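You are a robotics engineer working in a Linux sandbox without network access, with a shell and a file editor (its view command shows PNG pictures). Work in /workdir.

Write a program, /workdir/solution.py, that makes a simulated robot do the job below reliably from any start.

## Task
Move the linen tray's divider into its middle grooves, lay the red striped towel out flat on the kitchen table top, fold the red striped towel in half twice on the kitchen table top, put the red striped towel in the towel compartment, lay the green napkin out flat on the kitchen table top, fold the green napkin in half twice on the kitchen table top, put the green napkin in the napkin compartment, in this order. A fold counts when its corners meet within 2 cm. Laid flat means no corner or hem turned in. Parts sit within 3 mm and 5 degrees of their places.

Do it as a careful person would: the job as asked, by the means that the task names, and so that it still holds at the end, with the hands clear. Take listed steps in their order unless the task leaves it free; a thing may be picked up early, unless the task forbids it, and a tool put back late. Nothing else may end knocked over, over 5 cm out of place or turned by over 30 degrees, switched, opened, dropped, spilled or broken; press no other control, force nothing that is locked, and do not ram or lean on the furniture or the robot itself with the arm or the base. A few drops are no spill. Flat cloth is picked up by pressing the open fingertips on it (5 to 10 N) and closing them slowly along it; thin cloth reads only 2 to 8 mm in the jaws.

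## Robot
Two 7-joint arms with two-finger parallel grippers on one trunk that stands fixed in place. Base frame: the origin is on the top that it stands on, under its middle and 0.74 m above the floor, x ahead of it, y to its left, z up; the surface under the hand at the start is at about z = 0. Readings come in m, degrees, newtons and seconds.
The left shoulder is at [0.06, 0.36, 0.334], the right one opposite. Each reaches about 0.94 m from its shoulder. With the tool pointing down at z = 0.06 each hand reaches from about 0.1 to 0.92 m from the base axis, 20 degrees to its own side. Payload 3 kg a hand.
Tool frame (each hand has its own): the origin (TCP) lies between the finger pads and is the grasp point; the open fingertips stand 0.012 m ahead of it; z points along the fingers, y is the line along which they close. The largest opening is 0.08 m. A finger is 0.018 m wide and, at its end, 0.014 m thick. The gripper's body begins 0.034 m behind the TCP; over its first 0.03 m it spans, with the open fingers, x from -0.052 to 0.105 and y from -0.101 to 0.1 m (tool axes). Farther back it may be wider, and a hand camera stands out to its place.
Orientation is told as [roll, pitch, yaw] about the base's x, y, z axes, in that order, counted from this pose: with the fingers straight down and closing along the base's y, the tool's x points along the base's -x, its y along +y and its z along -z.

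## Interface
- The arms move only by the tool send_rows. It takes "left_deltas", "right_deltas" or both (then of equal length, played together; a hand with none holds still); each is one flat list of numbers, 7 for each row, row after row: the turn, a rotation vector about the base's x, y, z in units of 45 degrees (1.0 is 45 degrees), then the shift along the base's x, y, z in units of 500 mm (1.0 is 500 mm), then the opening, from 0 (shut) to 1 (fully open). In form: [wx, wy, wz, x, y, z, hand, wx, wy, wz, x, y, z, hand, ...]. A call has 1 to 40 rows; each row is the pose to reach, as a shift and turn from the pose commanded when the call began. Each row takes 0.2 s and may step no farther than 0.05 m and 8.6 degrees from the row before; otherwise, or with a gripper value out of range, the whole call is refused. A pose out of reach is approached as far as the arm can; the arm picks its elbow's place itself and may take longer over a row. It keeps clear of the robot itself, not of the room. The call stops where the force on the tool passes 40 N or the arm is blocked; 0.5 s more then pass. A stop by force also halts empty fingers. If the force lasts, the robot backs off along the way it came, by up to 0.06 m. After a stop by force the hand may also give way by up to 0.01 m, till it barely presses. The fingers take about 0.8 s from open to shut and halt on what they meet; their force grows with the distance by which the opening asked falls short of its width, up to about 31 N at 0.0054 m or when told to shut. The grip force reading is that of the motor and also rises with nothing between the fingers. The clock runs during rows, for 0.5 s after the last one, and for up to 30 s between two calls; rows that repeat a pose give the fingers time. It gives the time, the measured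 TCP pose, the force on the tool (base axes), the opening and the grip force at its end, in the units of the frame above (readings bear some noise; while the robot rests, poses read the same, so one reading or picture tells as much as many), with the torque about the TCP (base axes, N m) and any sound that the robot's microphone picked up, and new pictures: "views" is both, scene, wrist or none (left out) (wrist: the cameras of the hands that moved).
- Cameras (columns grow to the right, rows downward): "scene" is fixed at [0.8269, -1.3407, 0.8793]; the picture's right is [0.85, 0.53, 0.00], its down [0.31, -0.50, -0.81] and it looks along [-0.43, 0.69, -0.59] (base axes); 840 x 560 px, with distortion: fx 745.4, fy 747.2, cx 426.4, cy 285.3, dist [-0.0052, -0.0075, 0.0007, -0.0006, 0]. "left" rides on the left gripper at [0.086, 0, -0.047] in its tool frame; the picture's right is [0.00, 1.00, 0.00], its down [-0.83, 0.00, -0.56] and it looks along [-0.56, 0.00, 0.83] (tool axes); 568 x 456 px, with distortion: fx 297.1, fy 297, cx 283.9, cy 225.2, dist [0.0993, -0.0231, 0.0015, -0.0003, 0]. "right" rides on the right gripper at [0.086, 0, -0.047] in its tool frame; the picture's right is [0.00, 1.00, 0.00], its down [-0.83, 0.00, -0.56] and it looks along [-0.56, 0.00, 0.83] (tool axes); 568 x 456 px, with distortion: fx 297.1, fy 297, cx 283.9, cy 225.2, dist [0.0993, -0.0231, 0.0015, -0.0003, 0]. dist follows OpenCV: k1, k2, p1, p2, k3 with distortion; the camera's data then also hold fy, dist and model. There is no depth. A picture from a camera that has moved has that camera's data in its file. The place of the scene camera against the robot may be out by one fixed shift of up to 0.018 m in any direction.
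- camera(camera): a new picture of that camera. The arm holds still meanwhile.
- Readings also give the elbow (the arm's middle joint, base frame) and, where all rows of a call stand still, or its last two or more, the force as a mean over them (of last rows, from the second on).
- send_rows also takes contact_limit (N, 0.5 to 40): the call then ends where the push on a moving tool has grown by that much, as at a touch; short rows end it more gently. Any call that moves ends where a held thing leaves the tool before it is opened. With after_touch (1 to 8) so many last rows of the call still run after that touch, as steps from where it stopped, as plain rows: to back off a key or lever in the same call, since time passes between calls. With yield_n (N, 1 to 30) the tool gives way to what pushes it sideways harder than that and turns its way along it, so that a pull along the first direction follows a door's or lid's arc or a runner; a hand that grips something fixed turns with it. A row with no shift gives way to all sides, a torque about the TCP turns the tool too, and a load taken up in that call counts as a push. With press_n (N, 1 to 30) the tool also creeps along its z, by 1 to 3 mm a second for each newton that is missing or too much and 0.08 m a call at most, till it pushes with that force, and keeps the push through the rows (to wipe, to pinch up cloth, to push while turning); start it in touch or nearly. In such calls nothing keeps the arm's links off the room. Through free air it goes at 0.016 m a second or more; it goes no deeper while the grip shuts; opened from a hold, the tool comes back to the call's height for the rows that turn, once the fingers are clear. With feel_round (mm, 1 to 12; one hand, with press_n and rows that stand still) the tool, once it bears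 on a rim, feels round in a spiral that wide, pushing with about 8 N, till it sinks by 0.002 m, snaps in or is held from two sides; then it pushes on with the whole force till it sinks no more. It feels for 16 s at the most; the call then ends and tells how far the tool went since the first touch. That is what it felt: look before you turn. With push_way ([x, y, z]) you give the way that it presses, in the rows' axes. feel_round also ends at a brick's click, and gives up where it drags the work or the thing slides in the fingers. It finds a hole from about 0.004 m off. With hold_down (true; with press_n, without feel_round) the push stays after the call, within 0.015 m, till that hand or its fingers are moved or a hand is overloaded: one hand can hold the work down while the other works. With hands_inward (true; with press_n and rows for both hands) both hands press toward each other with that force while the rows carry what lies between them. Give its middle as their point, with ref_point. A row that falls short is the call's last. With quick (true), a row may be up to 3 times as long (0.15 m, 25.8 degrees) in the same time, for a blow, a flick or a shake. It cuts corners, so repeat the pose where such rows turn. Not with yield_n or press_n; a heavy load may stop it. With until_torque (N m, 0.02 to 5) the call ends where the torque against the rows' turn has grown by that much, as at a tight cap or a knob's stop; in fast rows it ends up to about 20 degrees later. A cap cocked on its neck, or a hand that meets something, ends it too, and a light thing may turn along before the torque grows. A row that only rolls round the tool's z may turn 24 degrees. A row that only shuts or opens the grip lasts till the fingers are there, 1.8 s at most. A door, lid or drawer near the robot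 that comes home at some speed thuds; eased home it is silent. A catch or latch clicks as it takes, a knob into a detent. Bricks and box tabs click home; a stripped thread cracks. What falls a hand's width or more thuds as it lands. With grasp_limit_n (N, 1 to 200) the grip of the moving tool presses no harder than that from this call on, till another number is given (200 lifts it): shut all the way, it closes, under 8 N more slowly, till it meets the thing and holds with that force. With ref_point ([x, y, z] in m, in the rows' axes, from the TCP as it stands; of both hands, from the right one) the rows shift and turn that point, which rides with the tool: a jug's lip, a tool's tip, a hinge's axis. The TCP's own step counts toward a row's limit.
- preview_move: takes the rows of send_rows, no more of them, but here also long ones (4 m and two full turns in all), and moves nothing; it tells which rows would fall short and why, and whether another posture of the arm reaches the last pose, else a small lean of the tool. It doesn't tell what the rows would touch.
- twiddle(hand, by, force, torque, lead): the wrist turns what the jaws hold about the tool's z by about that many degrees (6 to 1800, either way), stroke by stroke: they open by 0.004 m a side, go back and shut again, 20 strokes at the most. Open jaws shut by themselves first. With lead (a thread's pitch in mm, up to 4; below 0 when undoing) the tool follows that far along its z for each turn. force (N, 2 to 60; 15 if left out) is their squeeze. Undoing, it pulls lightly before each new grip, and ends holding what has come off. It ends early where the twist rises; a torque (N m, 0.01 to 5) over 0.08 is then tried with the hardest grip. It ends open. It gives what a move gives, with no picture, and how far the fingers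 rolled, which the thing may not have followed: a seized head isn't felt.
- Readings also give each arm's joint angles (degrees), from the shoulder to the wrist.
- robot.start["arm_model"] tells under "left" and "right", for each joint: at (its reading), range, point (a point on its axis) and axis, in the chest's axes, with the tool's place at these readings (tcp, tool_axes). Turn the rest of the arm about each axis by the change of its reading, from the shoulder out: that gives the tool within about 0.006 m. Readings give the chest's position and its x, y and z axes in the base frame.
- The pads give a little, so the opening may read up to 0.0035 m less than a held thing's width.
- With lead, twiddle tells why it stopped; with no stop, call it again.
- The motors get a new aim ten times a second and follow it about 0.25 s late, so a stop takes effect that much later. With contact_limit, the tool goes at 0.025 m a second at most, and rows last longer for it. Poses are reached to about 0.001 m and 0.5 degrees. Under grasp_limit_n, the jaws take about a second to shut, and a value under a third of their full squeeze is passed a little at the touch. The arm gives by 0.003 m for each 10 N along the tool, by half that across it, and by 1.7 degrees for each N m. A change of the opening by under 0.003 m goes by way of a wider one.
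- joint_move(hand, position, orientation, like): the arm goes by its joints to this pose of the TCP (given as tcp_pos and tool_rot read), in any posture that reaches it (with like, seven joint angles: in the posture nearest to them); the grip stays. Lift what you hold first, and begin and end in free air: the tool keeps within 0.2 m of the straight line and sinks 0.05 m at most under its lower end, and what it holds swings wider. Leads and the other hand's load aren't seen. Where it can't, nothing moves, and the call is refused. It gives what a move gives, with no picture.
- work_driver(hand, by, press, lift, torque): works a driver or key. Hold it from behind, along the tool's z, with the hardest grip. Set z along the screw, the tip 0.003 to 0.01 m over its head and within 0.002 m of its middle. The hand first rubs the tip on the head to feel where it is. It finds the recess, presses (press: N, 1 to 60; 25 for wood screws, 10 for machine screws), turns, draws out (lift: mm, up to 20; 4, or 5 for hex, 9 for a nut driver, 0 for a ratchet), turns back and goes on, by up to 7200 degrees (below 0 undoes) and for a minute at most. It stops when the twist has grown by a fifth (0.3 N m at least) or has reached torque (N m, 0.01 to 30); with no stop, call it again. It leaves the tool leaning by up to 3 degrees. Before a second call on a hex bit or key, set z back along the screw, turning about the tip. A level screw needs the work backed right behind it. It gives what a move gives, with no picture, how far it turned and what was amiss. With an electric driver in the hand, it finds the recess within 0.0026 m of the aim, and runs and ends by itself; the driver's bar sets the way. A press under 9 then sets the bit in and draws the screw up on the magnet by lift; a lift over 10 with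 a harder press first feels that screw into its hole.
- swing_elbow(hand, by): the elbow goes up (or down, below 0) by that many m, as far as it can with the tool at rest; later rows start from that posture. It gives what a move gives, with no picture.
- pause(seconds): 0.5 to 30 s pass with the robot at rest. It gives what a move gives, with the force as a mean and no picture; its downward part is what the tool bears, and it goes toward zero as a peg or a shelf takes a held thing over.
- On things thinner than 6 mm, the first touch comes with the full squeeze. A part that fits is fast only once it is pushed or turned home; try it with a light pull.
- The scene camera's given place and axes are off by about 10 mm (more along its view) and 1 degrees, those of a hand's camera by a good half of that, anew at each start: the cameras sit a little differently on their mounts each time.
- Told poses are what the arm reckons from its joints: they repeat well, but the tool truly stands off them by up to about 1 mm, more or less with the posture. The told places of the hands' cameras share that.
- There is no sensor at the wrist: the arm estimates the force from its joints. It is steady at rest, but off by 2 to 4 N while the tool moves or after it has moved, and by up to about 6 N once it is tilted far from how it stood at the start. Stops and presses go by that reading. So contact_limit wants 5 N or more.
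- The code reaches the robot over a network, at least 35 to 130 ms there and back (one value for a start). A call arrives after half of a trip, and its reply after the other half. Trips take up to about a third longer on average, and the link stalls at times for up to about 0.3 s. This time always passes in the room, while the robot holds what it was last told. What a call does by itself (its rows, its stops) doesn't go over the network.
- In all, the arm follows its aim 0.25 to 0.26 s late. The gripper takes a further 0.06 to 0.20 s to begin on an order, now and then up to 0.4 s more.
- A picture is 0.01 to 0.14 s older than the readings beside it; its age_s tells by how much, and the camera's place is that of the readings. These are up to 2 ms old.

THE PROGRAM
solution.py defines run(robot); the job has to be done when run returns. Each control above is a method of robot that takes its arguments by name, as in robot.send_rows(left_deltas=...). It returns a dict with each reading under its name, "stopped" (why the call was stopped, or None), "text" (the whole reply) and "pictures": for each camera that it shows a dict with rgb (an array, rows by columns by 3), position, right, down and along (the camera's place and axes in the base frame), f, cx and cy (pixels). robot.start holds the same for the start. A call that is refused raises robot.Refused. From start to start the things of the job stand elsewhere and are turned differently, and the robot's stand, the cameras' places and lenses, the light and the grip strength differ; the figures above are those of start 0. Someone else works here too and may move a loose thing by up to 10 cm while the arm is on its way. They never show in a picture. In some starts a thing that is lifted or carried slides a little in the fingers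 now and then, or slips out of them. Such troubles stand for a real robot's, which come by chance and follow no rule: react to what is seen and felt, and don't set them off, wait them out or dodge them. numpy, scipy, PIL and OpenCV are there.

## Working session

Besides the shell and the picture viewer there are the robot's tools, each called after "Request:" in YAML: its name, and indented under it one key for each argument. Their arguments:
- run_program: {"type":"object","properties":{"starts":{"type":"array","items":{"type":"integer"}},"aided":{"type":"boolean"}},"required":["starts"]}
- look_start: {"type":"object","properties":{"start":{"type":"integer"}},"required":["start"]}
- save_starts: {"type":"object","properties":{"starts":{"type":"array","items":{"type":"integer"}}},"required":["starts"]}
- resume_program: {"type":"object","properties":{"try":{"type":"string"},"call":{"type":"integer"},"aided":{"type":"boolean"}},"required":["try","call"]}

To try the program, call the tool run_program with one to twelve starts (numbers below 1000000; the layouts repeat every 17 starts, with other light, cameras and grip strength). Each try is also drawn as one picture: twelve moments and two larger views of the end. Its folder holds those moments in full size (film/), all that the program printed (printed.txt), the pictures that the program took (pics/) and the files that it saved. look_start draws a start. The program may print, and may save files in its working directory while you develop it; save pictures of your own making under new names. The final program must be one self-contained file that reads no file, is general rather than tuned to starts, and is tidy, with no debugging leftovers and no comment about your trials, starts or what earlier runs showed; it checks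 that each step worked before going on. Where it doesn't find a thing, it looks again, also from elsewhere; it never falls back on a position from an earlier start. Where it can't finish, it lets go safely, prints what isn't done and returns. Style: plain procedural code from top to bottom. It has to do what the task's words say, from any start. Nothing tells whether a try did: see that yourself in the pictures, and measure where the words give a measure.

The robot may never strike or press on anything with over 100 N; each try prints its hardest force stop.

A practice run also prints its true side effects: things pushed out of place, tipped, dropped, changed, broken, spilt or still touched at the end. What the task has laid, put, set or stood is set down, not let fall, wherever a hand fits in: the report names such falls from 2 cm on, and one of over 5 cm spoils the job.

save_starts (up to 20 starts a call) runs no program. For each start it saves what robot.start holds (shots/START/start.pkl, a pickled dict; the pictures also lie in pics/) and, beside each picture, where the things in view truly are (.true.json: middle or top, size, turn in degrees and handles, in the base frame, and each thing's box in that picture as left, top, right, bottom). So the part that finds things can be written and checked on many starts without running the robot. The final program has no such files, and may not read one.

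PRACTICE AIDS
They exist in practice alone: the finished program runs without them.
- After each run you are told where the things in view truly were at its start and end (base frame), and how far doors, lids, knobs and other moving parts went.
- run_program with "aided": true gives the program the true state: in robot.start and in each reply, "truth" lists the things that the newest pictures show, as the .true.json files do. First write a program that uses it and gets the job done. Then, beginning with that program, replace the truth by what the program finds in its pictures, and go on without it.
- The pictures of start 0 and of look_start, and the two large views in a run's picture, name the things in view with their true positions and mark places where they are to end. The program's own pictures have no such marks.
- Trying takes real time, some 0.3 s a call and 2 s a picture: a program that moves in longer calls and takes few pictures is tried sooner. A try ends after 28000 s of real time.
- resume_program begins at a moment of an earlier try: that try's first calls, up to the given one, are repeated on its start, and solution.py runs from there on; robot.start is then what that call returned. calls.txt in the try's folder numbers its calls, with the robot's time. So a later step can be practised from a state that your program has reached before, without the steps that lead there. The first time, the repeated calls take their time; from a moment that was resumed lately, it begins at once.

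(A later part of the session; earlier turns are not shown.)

```bash
cd /workdir; cat src/a_motion.py src/b_vision.py
```

```text
"""Set the linen tray's divider, then lay out, fold twice and put away the towel and the napkin.

Lengths are in metres and angles in degrees, in the robot's base frame.
"""
from itertools import permutations

import cv2
import numpy as np
from scipy.optimize import least_squares
from scipy.spatial.transform import Rotation

HANDS = ('left', 'right')
OTHER = {'left': 'right', 'right': 'left'}
SIDE = {'left': 1, 'right': -1}
SHOULDER = {'left': np.array([0.06, 0.36]), 'right': np.array([0.06, -0.36])}
SHOULDER_Z = 0.334
FINGERS_DOWN = np.diag([-1.0, 1.0, -1.0])
CAMERA_IN_TOOL = np.array([0.086, 0.0, -0.047])
CAMERA_SLANT = 34
BODY = np.array([(x, y, -0.034) for x in (-0.052, 0, 0.052) for y in np.linspace(-0.101, 0.101, 9)]
                + [(x, y, -0.034) for x in (0.08, 0.105) for y in (-0.035, 0, 0.035)])
WIDE = 0.08
UP = np.array([0.0, 0.0, 1.0])

S = {}  # the robot, its latest readings and what has been measured in the room


class Trouble(Exception):
    """A step did not work."""


MISHAPS = (Trouble, ValueError, LookupError, TypeError, cv2.error)  # the latter come of a picture that shows too little


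# ---------------------------------------------------------------- geometry

def unit(v):
    return np.asarray(v, float) / max(np.linalg.norm(v), 1e-9)


def gap(a, b):
    return float(np.linalg.norm(np.asarray(a, float) - b))


def heading(v):
    return float(np.degrees(np.arctan2(v[1], v[0])))


def toward(degrees):
    return np.array([np.cos(np.radians(degrees)), np.sin(np.radians(degrees))])


def across(v):
    return np.array([-v[1], v[0]])


def wrap(angle, period=360):
    return (angle + period / 2) % period - period / 2


def at(xy, z):
    return np.array([xy[0], xy[1], z], float)


def leaning(direction, degrees):
    """The lean that swings the fingers from straight down toward a direction."""
    return -across(toward(direction)) * np.radians(degrees)


def tool_axes(yaw, lean):
    turn = Rotation.from_rotvec([lean[0], lean[1], 0]) * Rotation.from_euler('z', yaw, degrees=True)
    return turn.as_matrix() @ FINGERS_DOWN


def bearing(hand, p):
    return heading(np.asarray(p[:2]) - SHOULDER[hand])


def radius(hand, p):
    return gap(p[:2], SHOULDER[hand])


def reaches(hand, p, lean):
    """Whether the wrist is neither too far from the shoulder nor too near."""
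    fingers = tool_axes(0, lean)[:, 2]
    wrist = p - 0.21 * fingers
    s = fingers[:2] @ toward(bearing(hand, wrist))
    out, up = radius(hand, wrist) - 0.088 * np.sqrt(1 - s * s), wrist[2] - 0.088 * s - SHOULDER_Z
    return np.hypot(out, up) <= 0.685 and out >= np.interp(p[2], [0.02, 0.15, 0.3], [0.198, 0.255, 0.28])


def headroom(p, yaw, lean):
    """How far the gripper's body stays over the table, the tray's rim and the divider."""
    body = p + BODY @ tool_axes(yaw, lean).T
    along = (body[:, :2] - S['tray']['middle']) @ S['tray']['along']
    under = np.where(over_tray(body, 0.006), np.where(np.abs(along) < 0.055, DIVIDER_TOP, TRAY_RIM), 0)
    return float(np.min(body[:, 2] - under))


def least_lean(hand, p, yaw):
    """The least lean with which the arm reaches a place and the gripper's body clears the tray."""
    leans = (leaning(bearing(hand, p), degrees) for degrees in sorted(range(-44, 86, 2), key=abs))
    lean = next((lean for lean in leans if reaches(hand, p, lean)), np.zeros(2))
    if p[2] > 0.08:
        return lean
    leans = (lean + leaning(-90 if p[1] > S['tray']['middle'][1] else 90, degrees) for degrees in range(0, 33, 2))
    return max(leans, key=lambda lean: min(headroom(p, yaw, lean), 0.005))


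def easy_yaw(hand, p, yaw, period=360):
    """The equivalent yaw nearest to the middle of the wrist's range."""
    middle = bearing(hand, p) - 45 * SIDE[hand]
    return middle + wrap(yaw - middle, period)


# ---------------------------------------------------------------- motion

def call(control, **arguments):
    try:
        reply = getattr(S['robot'], control)(**arguments)
    except S['robot'].Refused as refusal:
        raise Trouble(f'{control} was refused: {refusal}')
    S['now'].update({k: v for k, v in reply.items() if k != 'pictures'})
    dev_call(reply)
    return reply


def tcp(hand):
    return np.array(S['now'][hand + '_tcp_pos'], float)


def axes(hand):
    return Rotation.from_euler('xyz', S['now'][hand + '_tool_rot'], degrees=True).as_matrix() @ FINGERS_DOWN


def jaws(hand):
    return S['now'][hand + '_gripper_width']


def squeeze(hand):
    return S['now'][hand + '_grasp_force']


def holding(hand):
    return S['aim'][hand][2] == 0 and jaws(hand) > 0.0004


def read_aim(hand, near_yaw, opening):
    """Take the measured orientation as the commanded one."""
    lean = Rotation.align_vectors([axes(hand)[:, 2]], [-UP])[0]
    yaw = heading((lean.inv().as_matrix() @ axes(hand) @ FINGERS_DOWN)[:, 0])
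    S['aim'][hand] = (near_yaw + wrap(yaw - near_yaw), lean.as_rotvec()[:2], opening)


def way(p=None, yaw=None, opening=None, lean=None):
    """A waypoint. What is left out stays as it is; with a new place, the lean is that needed to reach it."""
    return p, yaw, lean, opening


def viewpoint(camera, yaw, slant):
    """The waypoint that puts a hand's camera at a place, looking so far up from straight down."""
    lean = leaning(yaw, slant - CAMERA_SLANT)
    return way(np.array(camera, float) - tool_axes(yaw, lean) @ CAMERA_IN_TOOL, yaw, WIDE, lean)


def here(hand, opening=None):
    yaw, lean, aimed = S['aim'][hand]
    return tcp(hand), yaw, lean, aimed if opening is None else opening


def between(a, b, share):
    return tuple(x + share * (y - x) for x, y in zip(a, b))


def turn_between(a, b):
    return np.degrees(Rotation.from_matrix(tool_axes(*a[1:3]) @ tool_axes(*b[1:3]).T).magnitude())


def plan(ways, step, ease):
    """Rows through the waypoints of one hand or both. With ease, they start and end gently over so many rows."""
    nodes = {}
    for hand, points in ways.items():
        nodes[hand] = [here(hand)]
        for p, yaw, lean, opening in points:
            if p is not None:
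                p = np.array(p, float)
                lean = least_lean(hand, p, nodes[hand][-1][1] if yaw is None else yaw) if lean is None else np.array(lean, float)
            nodes[hand].append(tuple(old if new is None else new for old, new in zip(nodes[hand][-1], (p, yaw, lean, opening))))
    legs = []
    for k in range(len(points)):
        rows = 1e-3
        for path in nodes.values():
            parts = [between(path[k], path[k + 1], share) for share in np.linspace(0, 1, 7)]
            turn = 6 * max(turn_between(a, b) for a, b in zip(parts, parts[1:]))
            rows = max(rows, gap(path[k][0], path[k + 1][0]) / step, turn / 8.0)
        legs.append(rows if ease else np.ceil(rows))
    ends = np.r_[0, np.cumsum(legs)]
    count = int(np.ceil(ends[-1] + ease))
    pace = np.minimum(np.minimum(np.arange(count), np.arange(count)[::-1]) + 0.5, max(ease, 0.5))
    places = np.interp(np.cumsum(pace) / pace.sum() * ends[-1], ends, np.arange(len(ends)))
    leg = np.minimum(places.astype(int), len(legs) - 1)
    return {hand: [between(path[k], path[k + 1], s - k) for k, s in zip(leg, places)] for hand, path in nodes.items()}


def deltas(hand, rows):
    flat = []
    for p, yaw, lean, opening in rows:
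        turn = Rotation.from_matrix(tool_axes(yaw, lean) @ axes(hand).T).as_rotvec(degrees=True)
        flat += [*(turn / 45), *((p - tcp(hand)) / 0.5), np.clip(opening / WIDE, 0, 1)]
    return [float(x) for x in flat]


def play(rows, **options):
    """Send rows; returns why they ended early, or None."""
    for first in range(0, len(next(iter(rows.values()))), 40):
        part = {hand: rows[hand][first:first + 40] for hand in rows}
        reply = call('send_rows', **{hand + '_deltas': deltas(hand, part[hand]) for hand in part}, **options)
        why = reply['stopped'] or ('out of reach' if 'out of reach' in reply['text'] else None)
        for hand in part:
            S['aim'][hand] = part[hand][-1][1:]
            if why:
                row = min(part[hand], key=lambda r: gap(r[0], tcp(hand)) + 0.1 * np.linalg.norm(tool_axes(*r[1:3]) - axes(hand)))
                read_aim(hand, row[1], row[3])
        if why:
            log('   !!', why[:110], [l for l in reply['text'].split('\n') if 'out of reach' in l], *[st(h) for h in rows])
            return why
    return None


def raise_elbow(hand, beyond):
    """Bring an elbow that has swung sideways by so many degrees back up, and a shoulder that has turned over back round."""
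    q = S['now'][hand + '_joint angles']
    try:
        if abs(q[2]) > 90 and S['aim'][hand][2] > 0 and tcp(hand)[2] > 0.2:
            call('joint_move', hand=hand, position=tcp(hand).tolist(), orientation=list(S['now'][hand + '_tool_rot']),
                 like=[float(angle) for angle in (wrap(q[0] + q[2]), -q[1], 0, q[3], 0, q[5], q[6])])
            log('UNFLIP', q, st(hand))
        elif abs(q[2]) >= beyond:
            call('swing_elbow', hand=hand, by=0.3)
            log('elbow', q, st(hand))
    except Trouble as trouble:
        log('ELBOW refused', trouble, q)


def move(step=0.045, ease=0, **ways):
    """Take one hand or both through their waypoints, given as left=[...] and right=[...]."""
    rows = plan(ways, step, ease)
    why = play(rows)
    if why and 'in row 1 ' in why and 'left the tool' not in why:  # a push that was left over from the last call
        rows = plan(ways, step, ease)
        why = play(rows)
    if why == 'out of reach':
        for hand in rows:
            raise_elbow(hand, 10)
        done = min(range(len(rows[hand])), key=lambda k: sum(gap(rows[h][k][0], tcp(h)) + 0.002 * turn_between(rows[h][k], here(h)) for h in rows))
        why = play(plan({h: rows[h][done:][::-3][::-1] for h in rows}, step, 0))
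    if why and ('left the tool' in why or any(gap(rows[h][-1][0], tcp(h)) > 0.012 for h in rows)):
        raise Trouble(why)


def go(hand, *points, **options):
    move(**{hand: points}, **options)


def grip(hands, opening):
    return play({hand: [here(hand, opening)] for hand in hands})


def rest(seconds):
    call('pause', seconds=seconds)


# ---------------------------------------------------------------- cameras

MM = 0.001


def remount(pic, fix):
    """The picture with its camera's place corrected by a turn and a shift in the camera's own axes."""
    return {**pic, 'axes': Rotation.from_rotvec(fix[:3]).as_matrix() @ pic['axes'],
            'position': pic['position'] + fix[3:] @ pic['axes']}


def picture(hand, tag=''):
    raw = call('camera', camera=hand)['pictures'][hand]
    pic = {'rgb': np.ascontiguousarray(raw['rgb']), 'hand': hand, 'opening': jaws(hand), 'tool': (tcp(hand), axes(hand)),
           'position': np.array(raw['position'], float),
           'axes': np.array([raw['right'], raw['down'], raw['along']], float),
           'lens': np.array([[raw['f'], 0, raw['cx']], [0, raw.get('fy', raw['f']), raw['cy']], [0, 0, 1]], float),
           'dist': np.array(raw.get('dist', np.zeros(5)), float)}
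    pic = remount(pic, S['mount'][hand])
    dev_save(pic, tag)
    return pic


def pixels(pic, points):
    q = (np.asarray(points, float) - pic['position']) @ pic['axes'].T
    depth = np.maximum(q[..., 2], 1e-3)
    x, y = q[..., 0] / depth, q[..., 1] / depth
    k1, k2, p1, p2, k3 = pic['dist']
    r2 = x * x + y * y
    swell = 1 + r2 * (k1 + r2 * (k2 + r2 * k3))
    u = pic['lens'][0, 0] * (x * swell + 2 * p1 * x * y + p2 * (r2 + 2 * x * x)) + pic['lens'][0, 2]
    v = pic['lens'][1, 1] * (y * swell + p1 * (r2 + 2 * y * y) + 2 * p2 * x * y) + pic['lens'][1, 2]
    return np.where((r2 < 2.2)[..., None], np.stack([u, v], -1), -99.0)


def on_table(pic, uv):
    flat = cv2.undistortPoints(np.asarray(uv, float).reshape(-1, 1, 2), pic['lens'], pic['dist']).reshape(-1, 2)
    rays = np.c_[flat, np.ones(len(flat))] @ pic['axes']
    return (pic['position'] - rays * (pic['position'][2] / rays[:, 2:]))[:, :2]


def clear_of_fingers(pic):
    """The pixels that the hand's own fingers do not cover."""
    clear = np.ones(pic['rgb'].shape[:2], np.uint8)
    clear[:2] = clear[-2:] = clear[:, :2] = clear[:, -2:] = 0
    origin, turn = pic['tool']
    for side in (-1, 1):
        finger = np.array([(x, side * (pic['opening'] / 2 + y), z) for x in (-0.01, 0.01)
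                           for y, z in ((-0.002, 0.0125), (0.014, 0.0125), (-0.001, -0.016), (0.012, -0.033), (0.023, -0.02), (0.027, -0.027))])
        uv = pixels(pic, origin + finger @ turn.T)
        cv2.fillConvexPoly(clear, cv2.convexHull(uv[uv[:, 1] > 0].astype(np.int32)), 0)
    return clear


def redraw(pic, points):
    """The colours that the picture shows at a grid of points, and which of them it shows."""
    uv = pixels(pic, points).astype(np.float32)
    rgb = cv2.remap(pic['rgb'], uv, None, cv2.INTER_LINEAR).astype(np.float32)
    return rgb, cv2.remap(clear_of_fingers(pic), uv, None, cv2.INTER_NEAREST) > 0


def grid(box, z):
    """Points a millimetre apart in a level box (x from, x to, y from, y to): rows along x, columns along y."""
    x, y = np.meshgrid(np.arange(box[0], box[1], MM), np.arange(box[2], box[3], MM), indexing='ij')
    return np.stack([x, y, np.full_like(x, z)], -1)


def blur(image, sigma):
    return cv2.GaussianBlur(image.astype(np.float32), (0, 0), sigma)


def morph(mask, operation, size):
    disc = cv2.getStructuringElement(cv2.MORPH_ELLIPSE, (2 * size + 1, 2 * size + 1))
    return cv2.morphologyEx(mask.astype(np.uint8), operation, disc) > 0


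def colours(rgb, sigma=0.9):
    """Hue in degrees, saturation and brightness."""
    rgb = blur(rgb, sigma)
    r, g, b = rgb[..., 0], rgb[..., 1], rgb[..., 2]
    bright = np.maximum(np.maximum(r, g), b)
    hue = np.degrees(np.arctan2(np.sqrt(3) * (g - b), 2 * r - g - b))
    return hue, (bright - np.minimum(np.minimum(r, g), b)) / (bright + 1), bright


def wooden(pic, rgb):
    hue, saturation, bright = colours(rgb, 1.5)
    wood_hue, wood_saturation = S['wood'][pic['hand']]
    return (np.abs(hue - wood_hue + 1) < 5.5) & (saturation > wood_saturation - 0.17) & (bright > 25)


def learn_wood(pic, box):
    rgb, seen = redraw(pic, grid(box, 0))
    hue, saturation, _ = colours(rgb, 1.5)
    S['wood'][pic['hand']] = float(np.median(hue[seen])), float(np.median(saturation[seen]))


def grain(pic, box):
    rgb, seen = redraw(pic, grid(box, 0))
    light = np.log(rgb[..., 0] + rgb[..., 1] + 8)
    bare = morph(morph(wooden(pic, rgb), cv2.MORPH_CLOSE, 2) & seen, cv2.MORPH_ERODE, 5)
    return np.clip(blur(light, 1) - blur(light, 4), -0.06, 0.06), bare


def grain_matches(one, two, box, reach):
    """Where patches of the table's grain lie in two views, and how firmly each is fixed in each direction."""
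    (first, bare_first), (second, bare_second) = one, two
    half, rim = 24, 24 + reach
    matches = []
    for i in range(rim, first.shape[0] - rim, 20):
        for j in range(rim, first.shape[1] - rim, 20):
            patch = np.s_[i - half:i + half + 1, j - half:j + half + 1]
            if not (bare_first[patch].all() and bare_second[patch].all()):
                continue
            fit = cv2.matchTemplate(second[i - rim:i + rim + 1, j - rim:j + rim + 1], first[patch], cv2.TM_CCOEFF_NORMED)
            a, b = np.unravel_index(np.argmax(fit), fit.shape)
            if fit[a, b] < 0.6 or not (0 < a < 2 * reach and 0 < b < 2 * reach):
                continue
            n = fit[a - 1:a + 2, b - 1:b + 2]
            skew = (n[0, 0] + n[2, 2] - n[0, 2] - n[2, 0]) / 4
            peak = -np.array([[n[0, 1] + n[2, 1] - 2 * n[1, 1], skew], [skew, n[1, 0] + n[1, 2] - 2 * n[1, 1]]])
            firmness, directions = np.linalg.eigh(peak)
            if firmness[0] > 1e-3:
                shift = np.clip(np.linalg.solve(peak, [(n[2, 1] - n[0, 1]) / 2, (n[1, 2] - n[1, 0]) / 2]), -1, 1)
                p = np.array([box[0] + i * MM, box[2] + j * MM])
                matches.append((at(p, 0), at(p + (shift + [a - reach, b - reach]) * MM, 0),
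                                (directions * np.sqrt(firmness / firmness[1])).T))
    return matches


def mount_error(pics, box):
    """The correction of a hand camera's place that makes its views of the table's grain agree."""
    fix = np.zeros(6)
    for reach in (20, 5):
        fixed = [remount(pic, fix) for pic in pics]
        grains = [grain(pic, box) for pic in fixed]
        pairs = []
        for a in range(len(pics)):
            for b in range(a):
                matches = grain_matches(grains[a], grains[b], box, reach)
                if matches:
                    p, q, weight = map(np.array, zip(*matches))
                    pairs.append((pics[a], pixels(fixed[a], p), pics[b], pixels(fixed[b], q), weight))
        for scale in (4.0, 1.0, 0.4):
            fix = least_squares(disagreement, fix, args=(pairs,), loss='cauchy', f_scale=scale, x_scale=0.005).x
    log('mount', np.degrees(fix[:3]), fix[3:], [len(p[1]) for p in pairs], np.median(np.abs(disagreement(fix, pairs))))
    return fix


def disagreement(fix, pairs):
    gaps = [np.einsum('nij,nj->ni', weight, on_table(remount(one, fix), u) - on_table(remount(two, fix), v)).ravel()
            for one, u, two, v, weight in pairs]
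    return np.concatenate(gaps + [0.04 * fix]) / MM


# ---------------------------------------------------------------- seeing cloth

def dyed(pic, cloth, hue, saturation, bright):
    """Where the cloth's own colour shows."""
    wood_hue = S['wood'][pic['hand']][0]
    vivid = saturation * bright > 5
    if cloth == 'towel':
        return vivid & (hue < wood_hue - 12) & (hue > -35) & (saturation > 0.2)
    return vivid & (hue > wood_hue + 24) & (hue < 165) & (saturation > 0.12)


def over_table(p, margin=0.0):
    table = S['table']
    return (p[..., 0] < table['front'] - margin) & (p[..., 1] < table['left'] - margin) & (p[..., 1] > table['right'] + margin)


def see_cloth(pic, cloth, box, z=0.002):
    """The outline of the cloth as it lies in the box, or None."""
    points = grid(box, z)
    rgb, seen = redraw(pic, points)
    hue, saturation, bright = colours(rgb)
    colour = morph(seen & over_table(points, -0.08) & dyed(pic, cloth, hue, saturation, bright), cv2.MORPH_OPEN, 1)
    mask = colour
    if cloth == 'towel':
        stripes = seen & over_table(points, 0.003) & ~over_tray(points, 0.004) & morph(colour, cv2.MORPH_DILATE, 15)
        stripes &= (saturation < S['wood'][pic['hand']][1] - 0.2) & (bright > 45)
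        mask = colour | morph(stripes, cv2.MORPH_OPEN, 1)
    mask = morph(mask, cv2.MORPH_CLOSE, 10 if over_tray(points[colour]).sum() > colour.sum() / 2 else 4)
    contours = cv2.findContours(mask.astype(np.uint8), cv2.RETR_EXTERNAL, cv2.CHAIN_APPROX_NONE)[0]
    contour = max(contours, key=cv2.contourArea, default=None)
    if contour is None or cv2.contourArea(contour) < 400:
        return None
    mask = cv2.drawContours(np.zeros(mask.shape, np.uint8), [contour], -1, 1, -1) > 0
    cells = contour[:, 0, ::-1]
    unseen = morph(np.pad(~seen, 1, constant_values=True), cv2.MORPH_DILATE, 5)[1:-1, 1:-1]
    shape = {'box': box, 'mask': mask, 'area': mask.sum() * MM * MM, 'middle': points[mask].mean(0)[:2],
             'cut': unseen[cells[:, 0], cells[:, 1]].any(), 'unseen': unseen, 'outline': evenly(cells * MM + [box[0], box[2]])}
    shape['corners'] = corners_of(shape)
    shape['stripes'] = stripe_directions(mask, colour) if cloth == 'towel' else None
    return shape


def evenly(loop):
    """A closed line, counterclockwise, with its points a millimetre apart."""
    if np.sum(loop[:, 0] * np.roll(loop[:, 1], -1) - loop[:, 1] * np.roll(loop[:, 0], -1)) < 0:
        loop = loop[::-1]
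    loop = (np.roll(loop, 1, 0) + loop + np.roll(loop, -1, 0)) / 3
    loop = np.r_[loop, loop[:1]]
    run = np.r_[0, np.cumsum(np.linalg.norm(np.diff(loop, axis=0), axis=1))]
    marks = np.arange(0, run[-1], MM)
    return np.c_[np.interp(marks, run, loop[:, 0]), np.interp(marks, run, loop[:, 1])]


def lookup(shape, layer, p):
    cell = np.round((np.asarray(p) - [shape['box'][0], shape['box'][2]]) / MM).astype(int)
    return layer[np.clip(cell[..., 0], 0, layer.shape[0] - 1), np.clip(cell[..., 1], 0, layer.shape[1] - 1)]


def line_through(points):
    """A point of the best line, its direction from the first point to the last, and the points' scatter about it."""
    middle = points.mean(0)
    direction = np.linalg.svd(points - middle, full_matrices=False)[2][0]
    direction *= np.sign(direction @ (points[-1] - points[0])) or 1
    return middle, direction, float(np.std((points - middle) @ across(direction)))


def crossing(p, d, q, e):
    sine = across(e) @ d
    return p + d * (across(e) @ (q - p)) / sine if abs(sine) > 0.05 else (p + q) / 2


def corners_of(shape):
    """The outline's jutting corners: place, the directions of both edges, angle, and how far from clean each is."""
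    line = shape['outline']
    count = len(line)
    back, ahead = np.roll(line, 22, 0) - line, np.roll(line, -22, 0) - line
    angle = np.degrees(np.arctan2(back[:, 1], back[:, 0]) - np.arctan2(ahead[:, 1], ahead[:, 0])) % 360
    corners = []
    for k in np.flatnonzero(angle < 135):
        if np.argmin(angle[np.arange(k - 15, k + 16) % count]) != 15 or lookup(shape, shape['unseen'], line[k]):
            continue
        p, d, rough_back = line_through(line[(k - np.arange(7, 40)) % count])
        q, e, rough_ahead = line_through(line[(k + np.arange(7, 40)) % count])
        point = crossing(p, d, q, e)
        blunt = np.linalg.norm(line - point, axis=1).min()
        opening = (heading(d) - heading(e)) % 360
        corners.append({'at': point if blunt < 0.008 else line[k], 'index': k, 'back': d, 'ahead': e, 'angle': opening,
                        'flaw': abs(opening - 90) / 25 + blunt / 0.012 + (rough_back + rough_ahead) / 0.004})
    return corners


def rectangle_of(shape):
    """The four corners of the outline's rectangle (near right, far right, far left, near left) and how well it fits."""
    line = shape['outline']
    quad = cv2.boxPoints(cv2.minAreaRect((line / MM).astype(np.float32))).astype(float) * MM
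    quad = quad[np.argsort([wrap(heading(p - quad.mean(0))) for p in quad])]
    sides = []
    for a, b in zip(quad, np.roll(quad, -1, 0)):
        along, inward = (line - a) @ unit(b - a), (line - a) @ across(unit(b - a))
        near = line[(inward < 0.03) & (along > 0.15 * gap(a, b)) & (along < 0.85 * gap(a, b))]
        sides.append(line_through(near)[:2] if len(near) > 10 else (a, unit(b - a)))
    quad = np.array([crossing(*sides[k - 1], *sides[k]) for k in range(4)])
    missing = [np.linalg.norm(line - p, axis=1).min() for p in quad]
    inside = [cv2.pointPolygonTest((quad / MM).astype(np.float32), tuple(p / MM), True) * MM for p in line[::4]]
    return {'quad': quad, 'missing': np.array(missing), 'stray': float(np.abs(inside).max()),
            'depth': (gap(quad[0], quad[1]) + gap(quad[2], quad[3])) / 2,
            'length': (gap(quad[1], quad[2]) + gap(quad[3], quad[0])) / 2}


def stripe_directions(mask, colour):
    """The direction in which the towel's stripes run at each place."""
    inner = morph(mask, cv2.MORPH_ERODE, 6)
    dx, dy = np.gradient(blur(colour, 2.0))
    return np.degrees(np.arctan2(blur(2 * dx * dy * inner, 12), blur((dx * dx - dy * dy) * inner, 12))) / 2 + 90


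def hanging_end(pic, cloth, top):
    """The height of the lowest point of a cloth that hangs from top, or None."""
    sideways = at(across(unit(top[:2] - pic['position'][:2])), 0)
    z, offset = np.meshgrid(np.arange(top[2] - 0.08, 0, -MM), np.arange(-0.17, 0.17, MM), indexing='ij')
    rgb, seen = redraw(pic, at(top, 0) + offset[..., None] * sideways + z[..., None] * UP)
    mask = morph(seen & dyed(pic, cloth, *colours(rgb, 1.2)), cv2.MORPH_OPEN, 1)
    count, labels = cv2.connectedComponents(morph(mask, cv2.MORPH_DILATE, 10 if cloth == 'towel' else 4).astype(np.uint8))
    sizes = np.bincount(labels[mask], minlength=count)
    return float(z[mask & (labels == np.argmax(sizes))].min()) if sizes.max() > 1200 else None
```

```bash
cd /workdir; cat src/c_room.py src/d_hands.py
```

```text
# ---------------------------------------------------------------- seeing the table and the tray

TRAY_LENGTH, TRAY_WIDTH, TRAY_WALL, TRAY_RIM, TRAY_FLOOR = 0.424, 0.276, 0.011, 0.055, 0.006
DIVIDER_TOP = 0.084


def table_edge(pic, box, axis):
    """Where an edge of the table crosses a box: its x (axis 0) or its y (axis 1)."""
    rgb, seen = redraw(pic, grid(box, 0))
    hue, saturation, _ = colours(rgb)
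    pale = np.ma.median(np.ma.array(hue / 10 - saturation / 0.2, mask=~seen), axis=1 - axis)
    wood = np.ma.array(wooden(pic, rgb), mask=~seen).mean(axis=1 - axis)
    inner, outer = (np.s_[:-6], np.s_[6:]) if box[2 * axis] > 0 else (np.s_[6:], np.s_[:-6])
    step = (np.ma.minimum(pale[outer] - pale[inner], 3) * wood[inner] * (1 - wood[outer])).filled(0)
    if step.max() < 0.1:
        raise Trouble('an edge of the table was not found')
    return box[2 * axis] + (np.argmax(step) + 3) * MM


def in_tray(tray, along, sideways, z):
    """Points given in the tray's own axes."""
    along, sideways, z = np.broadcast_arrays(along, sideways, z)
    xy = tray['middle'] + along[..., None] * tray['along'] + sideways[..., None] * across(tray['along'])
    return np.concatenate([xy, z[..., None]], -1)


def over_tray(p, margin=0.0):
    d = np.asarray(p)[..., :2] - S['tray']['middle']
    along = S['tray']['along']
    return (np.abs(d @ along) < TRAY_LENGTH / 2 + margin) & (np.abs(d @ across(along)) < TRAY_WIDTH / 2 + margin)


def lightness(pic, points):
    rgb, seen = redraw(pic, points)
    return np.log(rgb[..., 1] + 6), seen


def rim_fit(pic, middle, angle, reach, cell):
    """The best place near middle for the tray's rim, a light band on all four sides, at one angle, and how well it fits."""
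    tray = {'middle': middle, 'along': toward(angle)}
    m, n, r, w = [int(round(size / cell)) for size in (TRAY_LENGTH / 2, TRAY_WIDTH / 2, reach, TRAY_WALL)]
    i, j = np.ogrid[-m - r - 4:m + r + 5, -n - r - 4:n + r + 5]
    light, seen = lightness(pic, in_tray(tray, i * cell, j * cell, TRAY_RIM))
    di, dj = [np.clip(d * MM / cell, -0.03, 0.03) * morph(seen, cv2.MORPH_ERODE, 3) for d in np.gradient(blur(light, 1))]
    di, dj = cv2.blur(di.astype(np.float32), (2 * n + 1, 1)), cv2.blur(dj.astype(np.float32), (1, 2 * m + 1))
    i, j = np.ogrid[m + 4:m + 2 * r + 5, n + 4:n + 2 * r + 5]
    sides = [di[i - m, j] - di[i - m + w, j], di[i + m - w, j] - di[i + m, j],
             dj[i, j - n] - dj[i, j - n + w], dj[i, j + n - w] - dj[i, j + n]]
    fit = blur(np.prod(np.maximum(sides, 0.001), axis=0) ** 0.25, 0.7) / 0.06
    a, b = np.unravel_index(np.argmax(fit), fit.shape)
    return float(fit[a, b]), angle, in_tray(tray, (a - r) * cell, (b - r) * cell, 0.0)[:2]


def see_tray(pic):
    """The tray's middle and its long direction, or None."""
    fit, angle, middle = max((rim_fit(pic, pic['position'][:2], a, 0.16, 2 * MM) for a in range(-44, 45, 2)), key=lambda f: f[0])
    fits, angles, middles = map(np.array, zip(*[rim_fit(pic, middle, angle + a, 0.006, MM) for a in np.arange(-3, 3.1, 0.2)]))
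    fit, weights = fits.max(), np.maximum(fits - 0.85 * fits.max(), 0)
    angle, middle = np.average(angles, weights=weights), middles[np.argmax(fits)]
    log('tray', fit, angle, middle)
    square = abs(angle) < 0.6  # as nearly as a picture can tell
    return {'middle': middle, 'along': toward(0 if square else angle)} if fit > 0.35 else None


def trough(values, offsets, width):
    """The offset of the trough that runs through a grid of values (a row for each offset), and its depth."""
    profile = np.median(values, axis=1)
    cells = int(width / (offsets[1] - offsets[0]))
    smooth = np.convolve(profile, np.ones(cells) / cells, 'same')
    contrast = np.minimum(np.roll(smooth, cells), np.roll(smooth, -cells)) - smooth
    k = 2 * cells + np.argmax(contrast[2 * cells:-2 * cells])
    near = np.s_[k - cells:k + cells + 1]
    weight = np.clip((smooth[k] + contrast[k] - profile[near]) / max(contrast[k], 1e-3) - 0.3, 1e-6, 0.4)
    return float(weight @ offsets[near] / weight.sum()), float(contrast[k])


def see_grooves(pic, tray):
    """The tray with its middle refined on the pair of middle grooves; None if they do not show."""
    offsets = np.arange(-0.03, 0.03, 0.00025)
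    ends = []
    for side in (-1, 1):
        wall = side * (TRAY_WIDTH / 2 - 0.009)
        light, _ = lightness(pic, in_tray(tray, offsets[:, None], wall, np.linspace(0.025, 0.05, 12)))
        offset, contrast = trough(light, offsets, 0.007)
        log('groove', offset, contrast)
        if contrast < 0.12:
            return None
        ends.append(in_tray(tray, offset, wall, 0.0)[:2])
    return {**tray, 'middle': (ends[0] + ends[1]) / 2}


def see_divider(pic, tray):
    """Roughly how far along the tray the divider stands: where it is much redder than the tray."""
    offsets = np.arange(-TRAY_LENGTH / 2, TRAY_LENGTH / 2, MM)
    rgb, _ = redraw(pic, in_tray(tray, offsets[:, None], np.linspace(-0.1, 0.1, 40), DIVIDER_TOP - 0.004))
    hue = np.median(colours(rgb)[0], axis=1)
    brown = np.flatnonzero(hue < 0.6 * hue.min() + 0.4 * np.median(hue))
    log('divider', offsets[brown[[0, -1]]], np.median(hue) - hue.min())
    if np.median(hue) - hue.min() < 5:
        return None
    eye = (pic['position'][:2] - tray['middle']) @ tray['along']
    ends = offsets[brown[[0, -1]]] + [0.003, -0.003]
    return float(ends[np.argmax(np.abs(ends - eye))])


def see_divider_edge(pic, tray, rough):
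    """From straight above: how far along the tray the divider's top edge is, or None."""
    offsets = np.arange(rough - 0.025, rough + 0.025, 0.00025)
    rgb, _ = redraw(pic, in_tray(tray, offsets[:, None], np.linspace(-0.04, 0.04, 40), DIVIDER_TOP))
    offset, contrast = trough(colours(rgb)[0], offsets, 0.006)
    log('divider edge', offset, contrast)
    return offset if contrast > 3 else None


def word_match(ink, word):
    """How much a patch of ink, with its line running along the rows, looks like a word."""
    page = cv2.putText(np.zeros((90, 400), np.uint8), word, (10, 70), cv2.FONT_HERSHEY_SIMPLEX, 2, 255, 7)
    x, y, w, h = cv2.boundingRect(page)
    page = blur(cv2.resize(page[y:y + h, x:x + w], ink.shape[::-1], interpolation=cv2.INTER_AREA), 1.5)
    return max(np.corrcoef(blur(ink, 1.5).ravel(), view.ravel())[0, 1] for view in (page, page[::-1, ::-1]))


def read_labels(pic, tray):
    """For each cloth, the half of the tray that bears its label: 1 for the far one, -1 for the near one."""
    votes = 0
    for half in (-1, 1):
        along, sideways = np.meshgrid(half * 0.055 + np.arange(-0.04, 0.04, MM), np.arange(-0.11, 0.11, MM), indexing='ij')
        light = blur(lightness(pic, in_tray(tray, along, sideways, TRAY_FLOOR))[0], 0.7)
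        ink = cv2.morphologyEx(light, cv2.MORPH_BLACKHAT, np.ones((9, 9), np.uint8))
        x, y, w, h = cv2.boundingRect(morph(ink > 0.4 * np.percentile(ink, 98), cv2.MORPH_OPEN, 1).astype(np.uint8))
        ink = np.minimum(ink[y:y + h, x:x + w], 0.6 * np.percentile(ink, 98))
        votes += half * (word_match(ink, 'TOWELS') - word_match(ink, 'NAPKINS'))
        log('label', half, w, h, word_match(ink, 'TOWELS'), word_match(ink, 'NAPKINS'))
    return {'towel': 1 if votes > 0 else -1, 'napkin': -1 if votes > 0 else 1}


# ---------------------------------------------------------------- looking about

PARKED = {'left': way((0.46, 0.64, 0.30), -60, WIDE), 'right': way((0.48, -0.48, 0.30), 0, WIDE)}
BESIDE_BENCH = way((0.45, -0.15, 0.28), 90, WIDE)  # where the right hand waits between steps


def away_from_shoulders(hand, least):
    """The place nearest to the hand's where it can rise without meeting its own arm or the other."""
    p = tcp(hand)[:2]
    for shoulder, distance in ((SHOULDER[OTHER[hand]], 0.34), (SHOULDER[hand], least)):
        p = shoulder + max(distance, gap(p, shoulder)) * unit(p - shoulder)
    return p


def rise(hands, z):
    if any(tcp(hand)[2] < z - 0.01 for hand in hands):
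        move(**{hand: [way(at(away_from_shoulders(hand, 0.36), max(z, tcp(hand)[2])))] for hand in hands})


def station(**places):
    """Send the named hands to their waypoints and park the other, keeping over whatever is on the table."""
    ways = {hand: [places.get(hand, PARKED[hand])] for hand in HANDS}
    ways = {hand: w for hand, w in ways.items() if gap(w[0][0], tcp(hand)) > 0.003 or abs(w[0][1] - S['aim'][hand][0]) > 1}
    if ways:
        rise(ways, 0.16)
        move(**ways)
    for hand in ways:
        raise_elbow(hand, 35)


def view_of(hand, spot, height=0.40):
    r, direction = radius(hand, spot), bearing(hand, spot)
    out = np.clip(r + 0.06, 0.38, 0.58)
    return viewpoint(at(SHOULDER[hand] + out * toward(direction), height), direction, max(0, heading([height, r + 0.06 - out])))


def box_round(p, half):
    return p[0] - half, p[0] + half, p[1] - half, p[1] + half


def bench():
    """The middle of the free table top that both hands reach."""
    return np.array([S['table']['front'] - 0.17, S['table']['left'] - 0.22])


def look_at(cloth, spot, tag):
    if gap(spot, bench()) < 0.13:
        hand, spot = 'left', bench()
        station(left=viewpoint(at(bench() + [0.085, -0.015], 0.46), 0, 0), right=BESIDE_BENCH)
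    else:
        hand = 'left' if spot[1] > -0.25 else 'right'
        station(**{hand: view_of(hand, spot, 0.44 if hand == 'left' else 0.38)})
    return see_cloth(picture(hand, tag), cloth, box_round(spot, 0.33))


def find(cloth, tag='find'):
    """The cloth's outline as seen from above, wherever it lies on the table."""
    places = [(0.36, -0.68), bench(), (0.1, -0.7), (0.36, -0.35), S['tray']['middle'], (0.22, 0.1)]
    for spot in S['last seen'][cloth] + places:
        for _ in range(3):
            shape = look_at(cloth, spot, tag)
            if shape is None or shape['area'] < 0.004:
                break
            if not shape['cut'] or gap(shape['middle'], spot) < 0.03:
                S['last seen'][cloth] = [shape['middle']]
                return shape
            spot = shape['middle']
    raise Trouble(f'the {cloth} is nowhere to be seen')


def calibrate(shift):
    """Calibrate the hand cameras on the table's grain and measure the table, with the usual viewpoints shifted."""
    views = {'left': [((0.42, 0.33, 0.40), -45, 0), ((0.42, 0.20, 0.26), 45, 20), ((0.45, 0.42, 0.22), -135, 30)],
             'right': [((0.40, -0.50, 0.42), -30, 0), ((0.42, -0.52, 0.28), 60, 25), ((0.45, -0.35, 0.25), -90, 30)]}
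    boxes = {'left': (0.15, 0.62, 0.03, 0.55), 'right': (0.12, 0.62, -0.85, -0.22)}
    pics, S['mount'] = {hand: [] for hand in HANDS}, {hand: np.zeros(6) for hand in HANDS}
    for k in range(3):
        station(**{hand: viewpoint(views[hand][k][0] + shift * [1, SIDE[hand], 1], *views[hand][k][1:]) for hand in HANDS})
        for hand in HANDS:
            pics[hand].append(picture(hand, 'cal'))
    for hand in HANDS:
        learn_wood(pics[hand][0], boxes[hand])
        S['mount'][hand] = mount_error(pics[hand], boxes[hand])
    over_bench = remount(pics['left'][0], S['mount']['left'])
    station(left=tray_view((0.35, -0.1)), right=view_of('right', (0.33, -0.68 - shift[1])))
    S['table'] = {'front': table_edge(over_bench, (0.45, 0.8, 0.15, 0.4), 0),
                  'left': table_edge(over_bench, (0.25, 0.5, 0.4, 0.75), 1),
                  'right': table_edge(picture('right', 'edge'), (0.1, 0.55, -1.05, -0.7), 1)}
    log('table', S['table'], S['wood'])


def survey():
    """Get to know the cameras and the table, looking again from elsewhere if an edge does not show."""
    for shift in ((0, 0, 0), (0.04, 0.05, 0.03), (0.07, -0.04, 0.02)):
        try:
            return calibrate(np.array(shift))
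        except MISHAPS as trouble:
            print('Looking again:', trouble)
    raise Trouble('the table could not be measured')


# ---------------------------------------------------------------- the divider

DIVIDER_GRIP = 0.06  # the height at which the fingers take the standing divider
GROOVE_SEARCH = [(0, 0, 0), (1, 0, 0), (-1, 0, 0), (0, 0, -0.5), (0, 0, 0.5), (0, -1.5, 0), (0, 1.5, 0), (-2, 0, 0), (2, 0, 0),
                 (0, 0, -1), (0, 0, 1), (0, -3, 0), (0, 3, 0), (0, -5, 0), (0, 5, 0), (0, 0, 0)]  # mm along, mm across, degrees


def tray_view(spot):
    return viewpoint((spot[0], spot[1] + 0.03, 0.40), -90, 3)


def find_tray():
    """Measure the tray's place; returns the picture that shows it."""
    spots = [S['tray']['middle']] if 'tray' in S else []
    for spot in spots + [(0.35, -0.1), (0.35, 0.08), (0.3, -0.17)]:
        station(left=tray_view(spot))
        pic = picture('left', 'tray')
        tray = see_tray(pic)
        if tray:
            S['tray'] = tray
            return pic
    raise Trouble('the tray is nowhere to be seen')


def lower_divider(xy, lowest, step, limit):
    """Lower the held divider; returns whether it got down without meeting anything."""
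    why = play(plan({'left': [way(at(xy, lowest), lean=(0, 0))]}, step, 0), contact_limit=limit)
    log('lowered', lowest, st('left'))
    if not holding('left'):
        raise Trouble('the divider slipped out')
    return not why or tcp('left')[2] < lowest + 0.002


def level_divider(seated):
    """Press the divider, tilted in the fingers, level on the table; returns the hand's height with the divider home."""
    spot, high = bench() - [0.05, 0.08], seated + TRAY_RIM + 0.035
    go('left', *[way(at(p, z), lean=(0, 0)) for p, z in ((tcp('left'), high), (spot, high), (spot, seated + 0.025))], step=0.03)
    lower_divider(spot, seated - 0.025, 0.004, 16)
    seated = tcp('left')[2] + TRAY_FLOOR
    go('left', way(at(spot, seated + TRAY_RIM + 0.015), lean=(0, 0)), step=0.03)
    return seated


def seat_divider(tray, aim, yaw):
    """Lift the gripped divider over the rim and lower it into the grooves at aim, trying round about if it catches."""
    seated = tcp('left')[2]
    for along, sideways, turn in GROOVE_SEARCH:
        xy = aim + MM * (along * tray['along'] + sideways * across(tray['along']))
        on_rim = seated + TRAY_RIM - TRAY_FLOOR
        go('left', way(at(tcp('left'), max(tcp('left')[2], on_rim + 0.012)), lean=(0, 0)), step=0.02)
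        go('left', way(at(xy, on_rim + 0.012), yaw + turn, lean=(0, 0)), way(at(xy, on_rim + 0.006), lean=(0, 0)), step=0.02)
        if lower_divider(xy, on_rim - 0.008, 0.002, 6) and lower_divider(xy, seated - 0.001, 0.03, 14):
            log('SEAT', along, sideways, turn, 'yes')
            return
        log('SEAT', along, sideways, turn, 'no')
        seated = level_divider(seated)
    raise Trouble('the divider would not go into its grooves')


def move_divider(tray, rough):
    yaw = heading(tray['along']) - 90
    go('left', way(in_tray(tray, rough, 0.0, 0.15), yaw, 0.04, (0, 0)))
    exact = see_divider_edge(picture('left', 'div'), tray, rough)
    if exact is None or abs(exact - rough) > 0.006:
        raise Trouble('the divider is not where it was seen')
    go('left', way(in_tray(tray, exact, 0.0, DIVIDER_GRIP), lean=(0, 0)), step=0.03, ease=2)
    grip(['left'], 0)
    log('div grip', st('left'), S['now']['left_tool_rot'], yaw)
    if jaws('left') < 0.003:
        raise Trouble('the fingers missed the divider')
    seat_divider(tray, tcp('left')[:2] - exact * tray['along'], yaw)


def set_divider():
    """Move the divider into the middle grooves and see that it stands there."""
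    for attempt in range(6):
        pic = find_tray()
        rough = see_divider(pic, S['tray'])
        if rough is None:
            continue
        if attempt and abs(rough) < 0.008:
            S['half'] = read_labels(pic, S['tray'])
            return
        tray = see_grooves(pic, S['tray']) or S['tray']
        try:
            move_divider(tray, see_divider(pic, tray) or rough)
        except Trouble as trouble:
            log('TROUBLE', trouble)
            if holding('left'):
                lower_divider(tcp('left'), DIVIDER_GRIP - 0.01, 0.03, 6)
                raise
        finally:
            grip(['left'], 0.04)
    raise Trouble('the divider is not in its middle grooves')


# ---------------------------------------------------------------- taking hold of cloth

PINCH_Z = 0.014
PINCH = 0.05  # the opening from which a single layer is pinched up
LOOSE = 0.008  # the opening that runs along a ridge of cloth
REGRIP = 0.025


def can_press(hand, p, yaw, lean, least_bend=0):
    """Whether the hand has the reach and the room to press at a place, with its wrist bent enough to feel the push."""
    inward = np.degrees(np.asarray(lean) @ unit(leaning(bearing(hand, p), -1)))
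    bend = inward + 110 * (radius(hand, p) + 0.21 * np.sin(np.radians(inward)) - 0.355)
    return (abs(yaw - bearing(hand, p) + 45 * SIDE[hand]) < 160 and bend > least_bend and reaches(hand, p, lean)
            and headroom(p, yaw, lean) > 0.004)


def level_lean(hand, p, yaw, tilt):
    """The lean nearest to a tilt that keeps both fingertips level and lets the hand press at a place; None if there is none."""
    leans = (leaning(yaw, degrees) for degrees in sorted(range(-39, 22, 3), key=lambda degrees: abs(degrees - tilt)))
    return next((lean for lean in leans if can_press(hand, p, yaw, lean)), None)


def pinch_at(hand, edge, inward, yaw=None, tilt=0):
    """The waypoint for pinching a cloth at a point of its edge, closing across it; None if out of reach."""
    p = at(edge + inward * (PINCH / 2 - 0.003), PINCH_Z)
    if not over_table(at(edge, 0), 0.002) or over_tray(p, 0.045):
        return None
    easiest = easy_yaw(hand, p, heading(inward) + 90, 180)
    for yaw in [easiest, easy_yaw(hand, p, easiest + 180)] if yaw is None else [easy_yaw(hand, p, yaw)]:
        lean = level_lean(hand, p, yaw, tilt)
        if lean is not None:
            return way(p, yaw, PINCH, lean)
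    return None


def leaned(hand, p, yaw, opening, lean):
    """A waypoint that has a given lean if the reach allows it."""
    return way(p, yaw, opening, lean if reaches(hand, p, lean) else None)


def above(spot, height):
    return way(spot[0] + height * UP, spot[1], spot[3], spot[2])


def still_there(hand, cloth, shape, p):
    """Whether the cloth under the hand still lies as it was seen."""
    pic = picture(hand, 'hover')
    points = grid(box_round(p, 0.07), 0.002)[::2, ::2]
    rgb, seen = redraw(pic, points)
    before, now = lookup(shape, shape['mask'], points[..., :2]), dyed(pic, cloth, *colours(rgb))
    gone, come = morph(before, cv2.MORPH_ERODE, 5) & seen, ~morph(before, cv2.MORPH_DILATE, 10) & seen
    log('still there', now[gone].mean() if gone.any() else None, now[come].mean() if come.any() else None)
    return (not gone.any() or now[gone].mean() > 0.4) and (not come.any() or now[come].mean() < 0.3)


def approach(cloth, shape, spots):
    """Bring the open hands just over their spots, making sure on the way that the cloth has not been moved."""
    rise(spots, 0.1)
    move(**{hand: [leaned(hand, at(p, max(0.12, tcp(hand)[2] - 0.15)), yaw, opening, lean), above(spots[hand], 0.086)]
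            for hand, (p, yaw, lean, opening) in spots.items()})
    if not all(still_there(hand, cloth, shape, spot[0]) for hand, spot in spots.items()):
        raise Trouble(f'the {cloth} has been moved')
    move(step=0.03, **{hand: [above(spot, 0.022)] for hand, spot in spots.items()})


def squeeze_fully(hand):
    """Shut the jaws afresh if they do not hold with their full force."""
    for _ in range(2):
        if holding(hand) and squeeze(hand) < 15:
            play({hand: [here(hand, jaws(hand) + 0.003), here(hand, 0), here(hand, 0)]})
            log('RESHUT', st(hand))


def touch_down(spots):
    """Lower the fingertips until they barely touch the cloth."""
    ways = {}
    for hand, spot in spots.items():
        upward = np.abs(tool_axes(*spot[1:3])[2])
        ways[hand] = [above(spot, 0.009 * upward[0] + (spot[3] / 2 + 0.007) * upward[1] + 0.0005)]
    play(plan(ways, 0.006, 2))


def press_shut(spots, force=8, rows=6, slide=0.0):
    """Press the open fingertips on the cloth and close them along it, shifting by slide meanwhile."""
    touch_down(spots)
    for _ in range(3):
        closing = {}
        for hand, spot in spots.items():
            p, yaw, lean, _ = here(hand)
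            left = min(jaws(hand) / spot[3], 1)
            shares = left * np.array([0, 0, *np.linspace(0, 1, rows + 1), 1])
            closing[hand] = [(p + share * slide, yaw, lean, (left - share) * spot[3]) for share in shares]
        if not play(closing, press_n=force):
            break
    grip(spots, 0)
    for hand in spots:
        squeeze_fully(hand)
        log('PINCH', 'ok' if holding(hand) else 'MISS', st(hand))


def run_along(hand, end):
    """Let the loosened jaws run along the ridge between them to a place, and shut them there."""
    for _ in range(4):  # the loosely held ridge may be taken for a thing that leaves the jaws, which ends the rows
        if not play(plan({hand: [way(end, lean=S['aim'][hand][1])]}, 0.008, 0)):
            break
    grip([hand], 0)
    squeeze_fully(hand)


def regrip():
    """Shift both pinches outward along their ridge: cloth may cling under a fingertip where it has pressed."""
    if not D['slide']: return dev_regrip()
    move(step=0.005, **{hand: [way(tcp(hand) + 0.009 * UP, lean=S['aim'][hand][1])] for hand in HANDS})
    for hand in HANDS:
        grip([hand], LOOSE)
        run_along(hand, tcp(hand) + REGRIP * unit(tcp(hand) - tcp(OTHER[hand])))
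        log('REGRIP', 'slide', st(hand))


def pinch(cloth, shape, **spots):
    """Pinch the cloth up at a spot for each named hand. The hands stay down."""
    approach(cloth, shape, spots)
    press_shut(spots)
    return all(holding(hand) for hand in spots)


def lift_off(hands, height):
    """Raise the hands, keeping their lean where the reach allows it."""
    move(step=0.02, **{hand: [leaned(hand, tcp(hand) + height * UP, None, None, S['aim'][hand][1])] for hand in hands})


def let_go(hands, opening=PINCH):
    play({hand: [here(hand, opening)] * 2 for hand in hands})
    lift_off(hands, 0.05)


def pull_taut(least, most):
    """Draw the left hand away from the right until the cloth between them is taut; returns a span just short of that."""
    direction = unit(tcp('left') - tcp('right'))
    go('left', way(tcp('right') + least * direction, lean=S['aim']['left'][1]), step=0.02)
    before = np.array(S['now']['right_contact_force'])
    log('taut from', least, st('left'), st('right'))
    for limit in (6, 7, 8):
        why = play(plan({'left': [way(tcp('right') + most * direction, lean=S['aim']['left'][1])]}, 0.02, 0), contact_limit=limit)
        pull = (np.array(S['now']['right_contact_force']) - before) @ direction
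        log('TAUT', gap(tcp('left'), tcp('right')), pull, st('left'), st('right'))
        if not why or pull > 1.5:
            break
    if not (holding('left') and holding('right')):
        raise Trouble('the cloth slipped out')
    return gap(tcp('left'), tcp('right')) - 0.006
```

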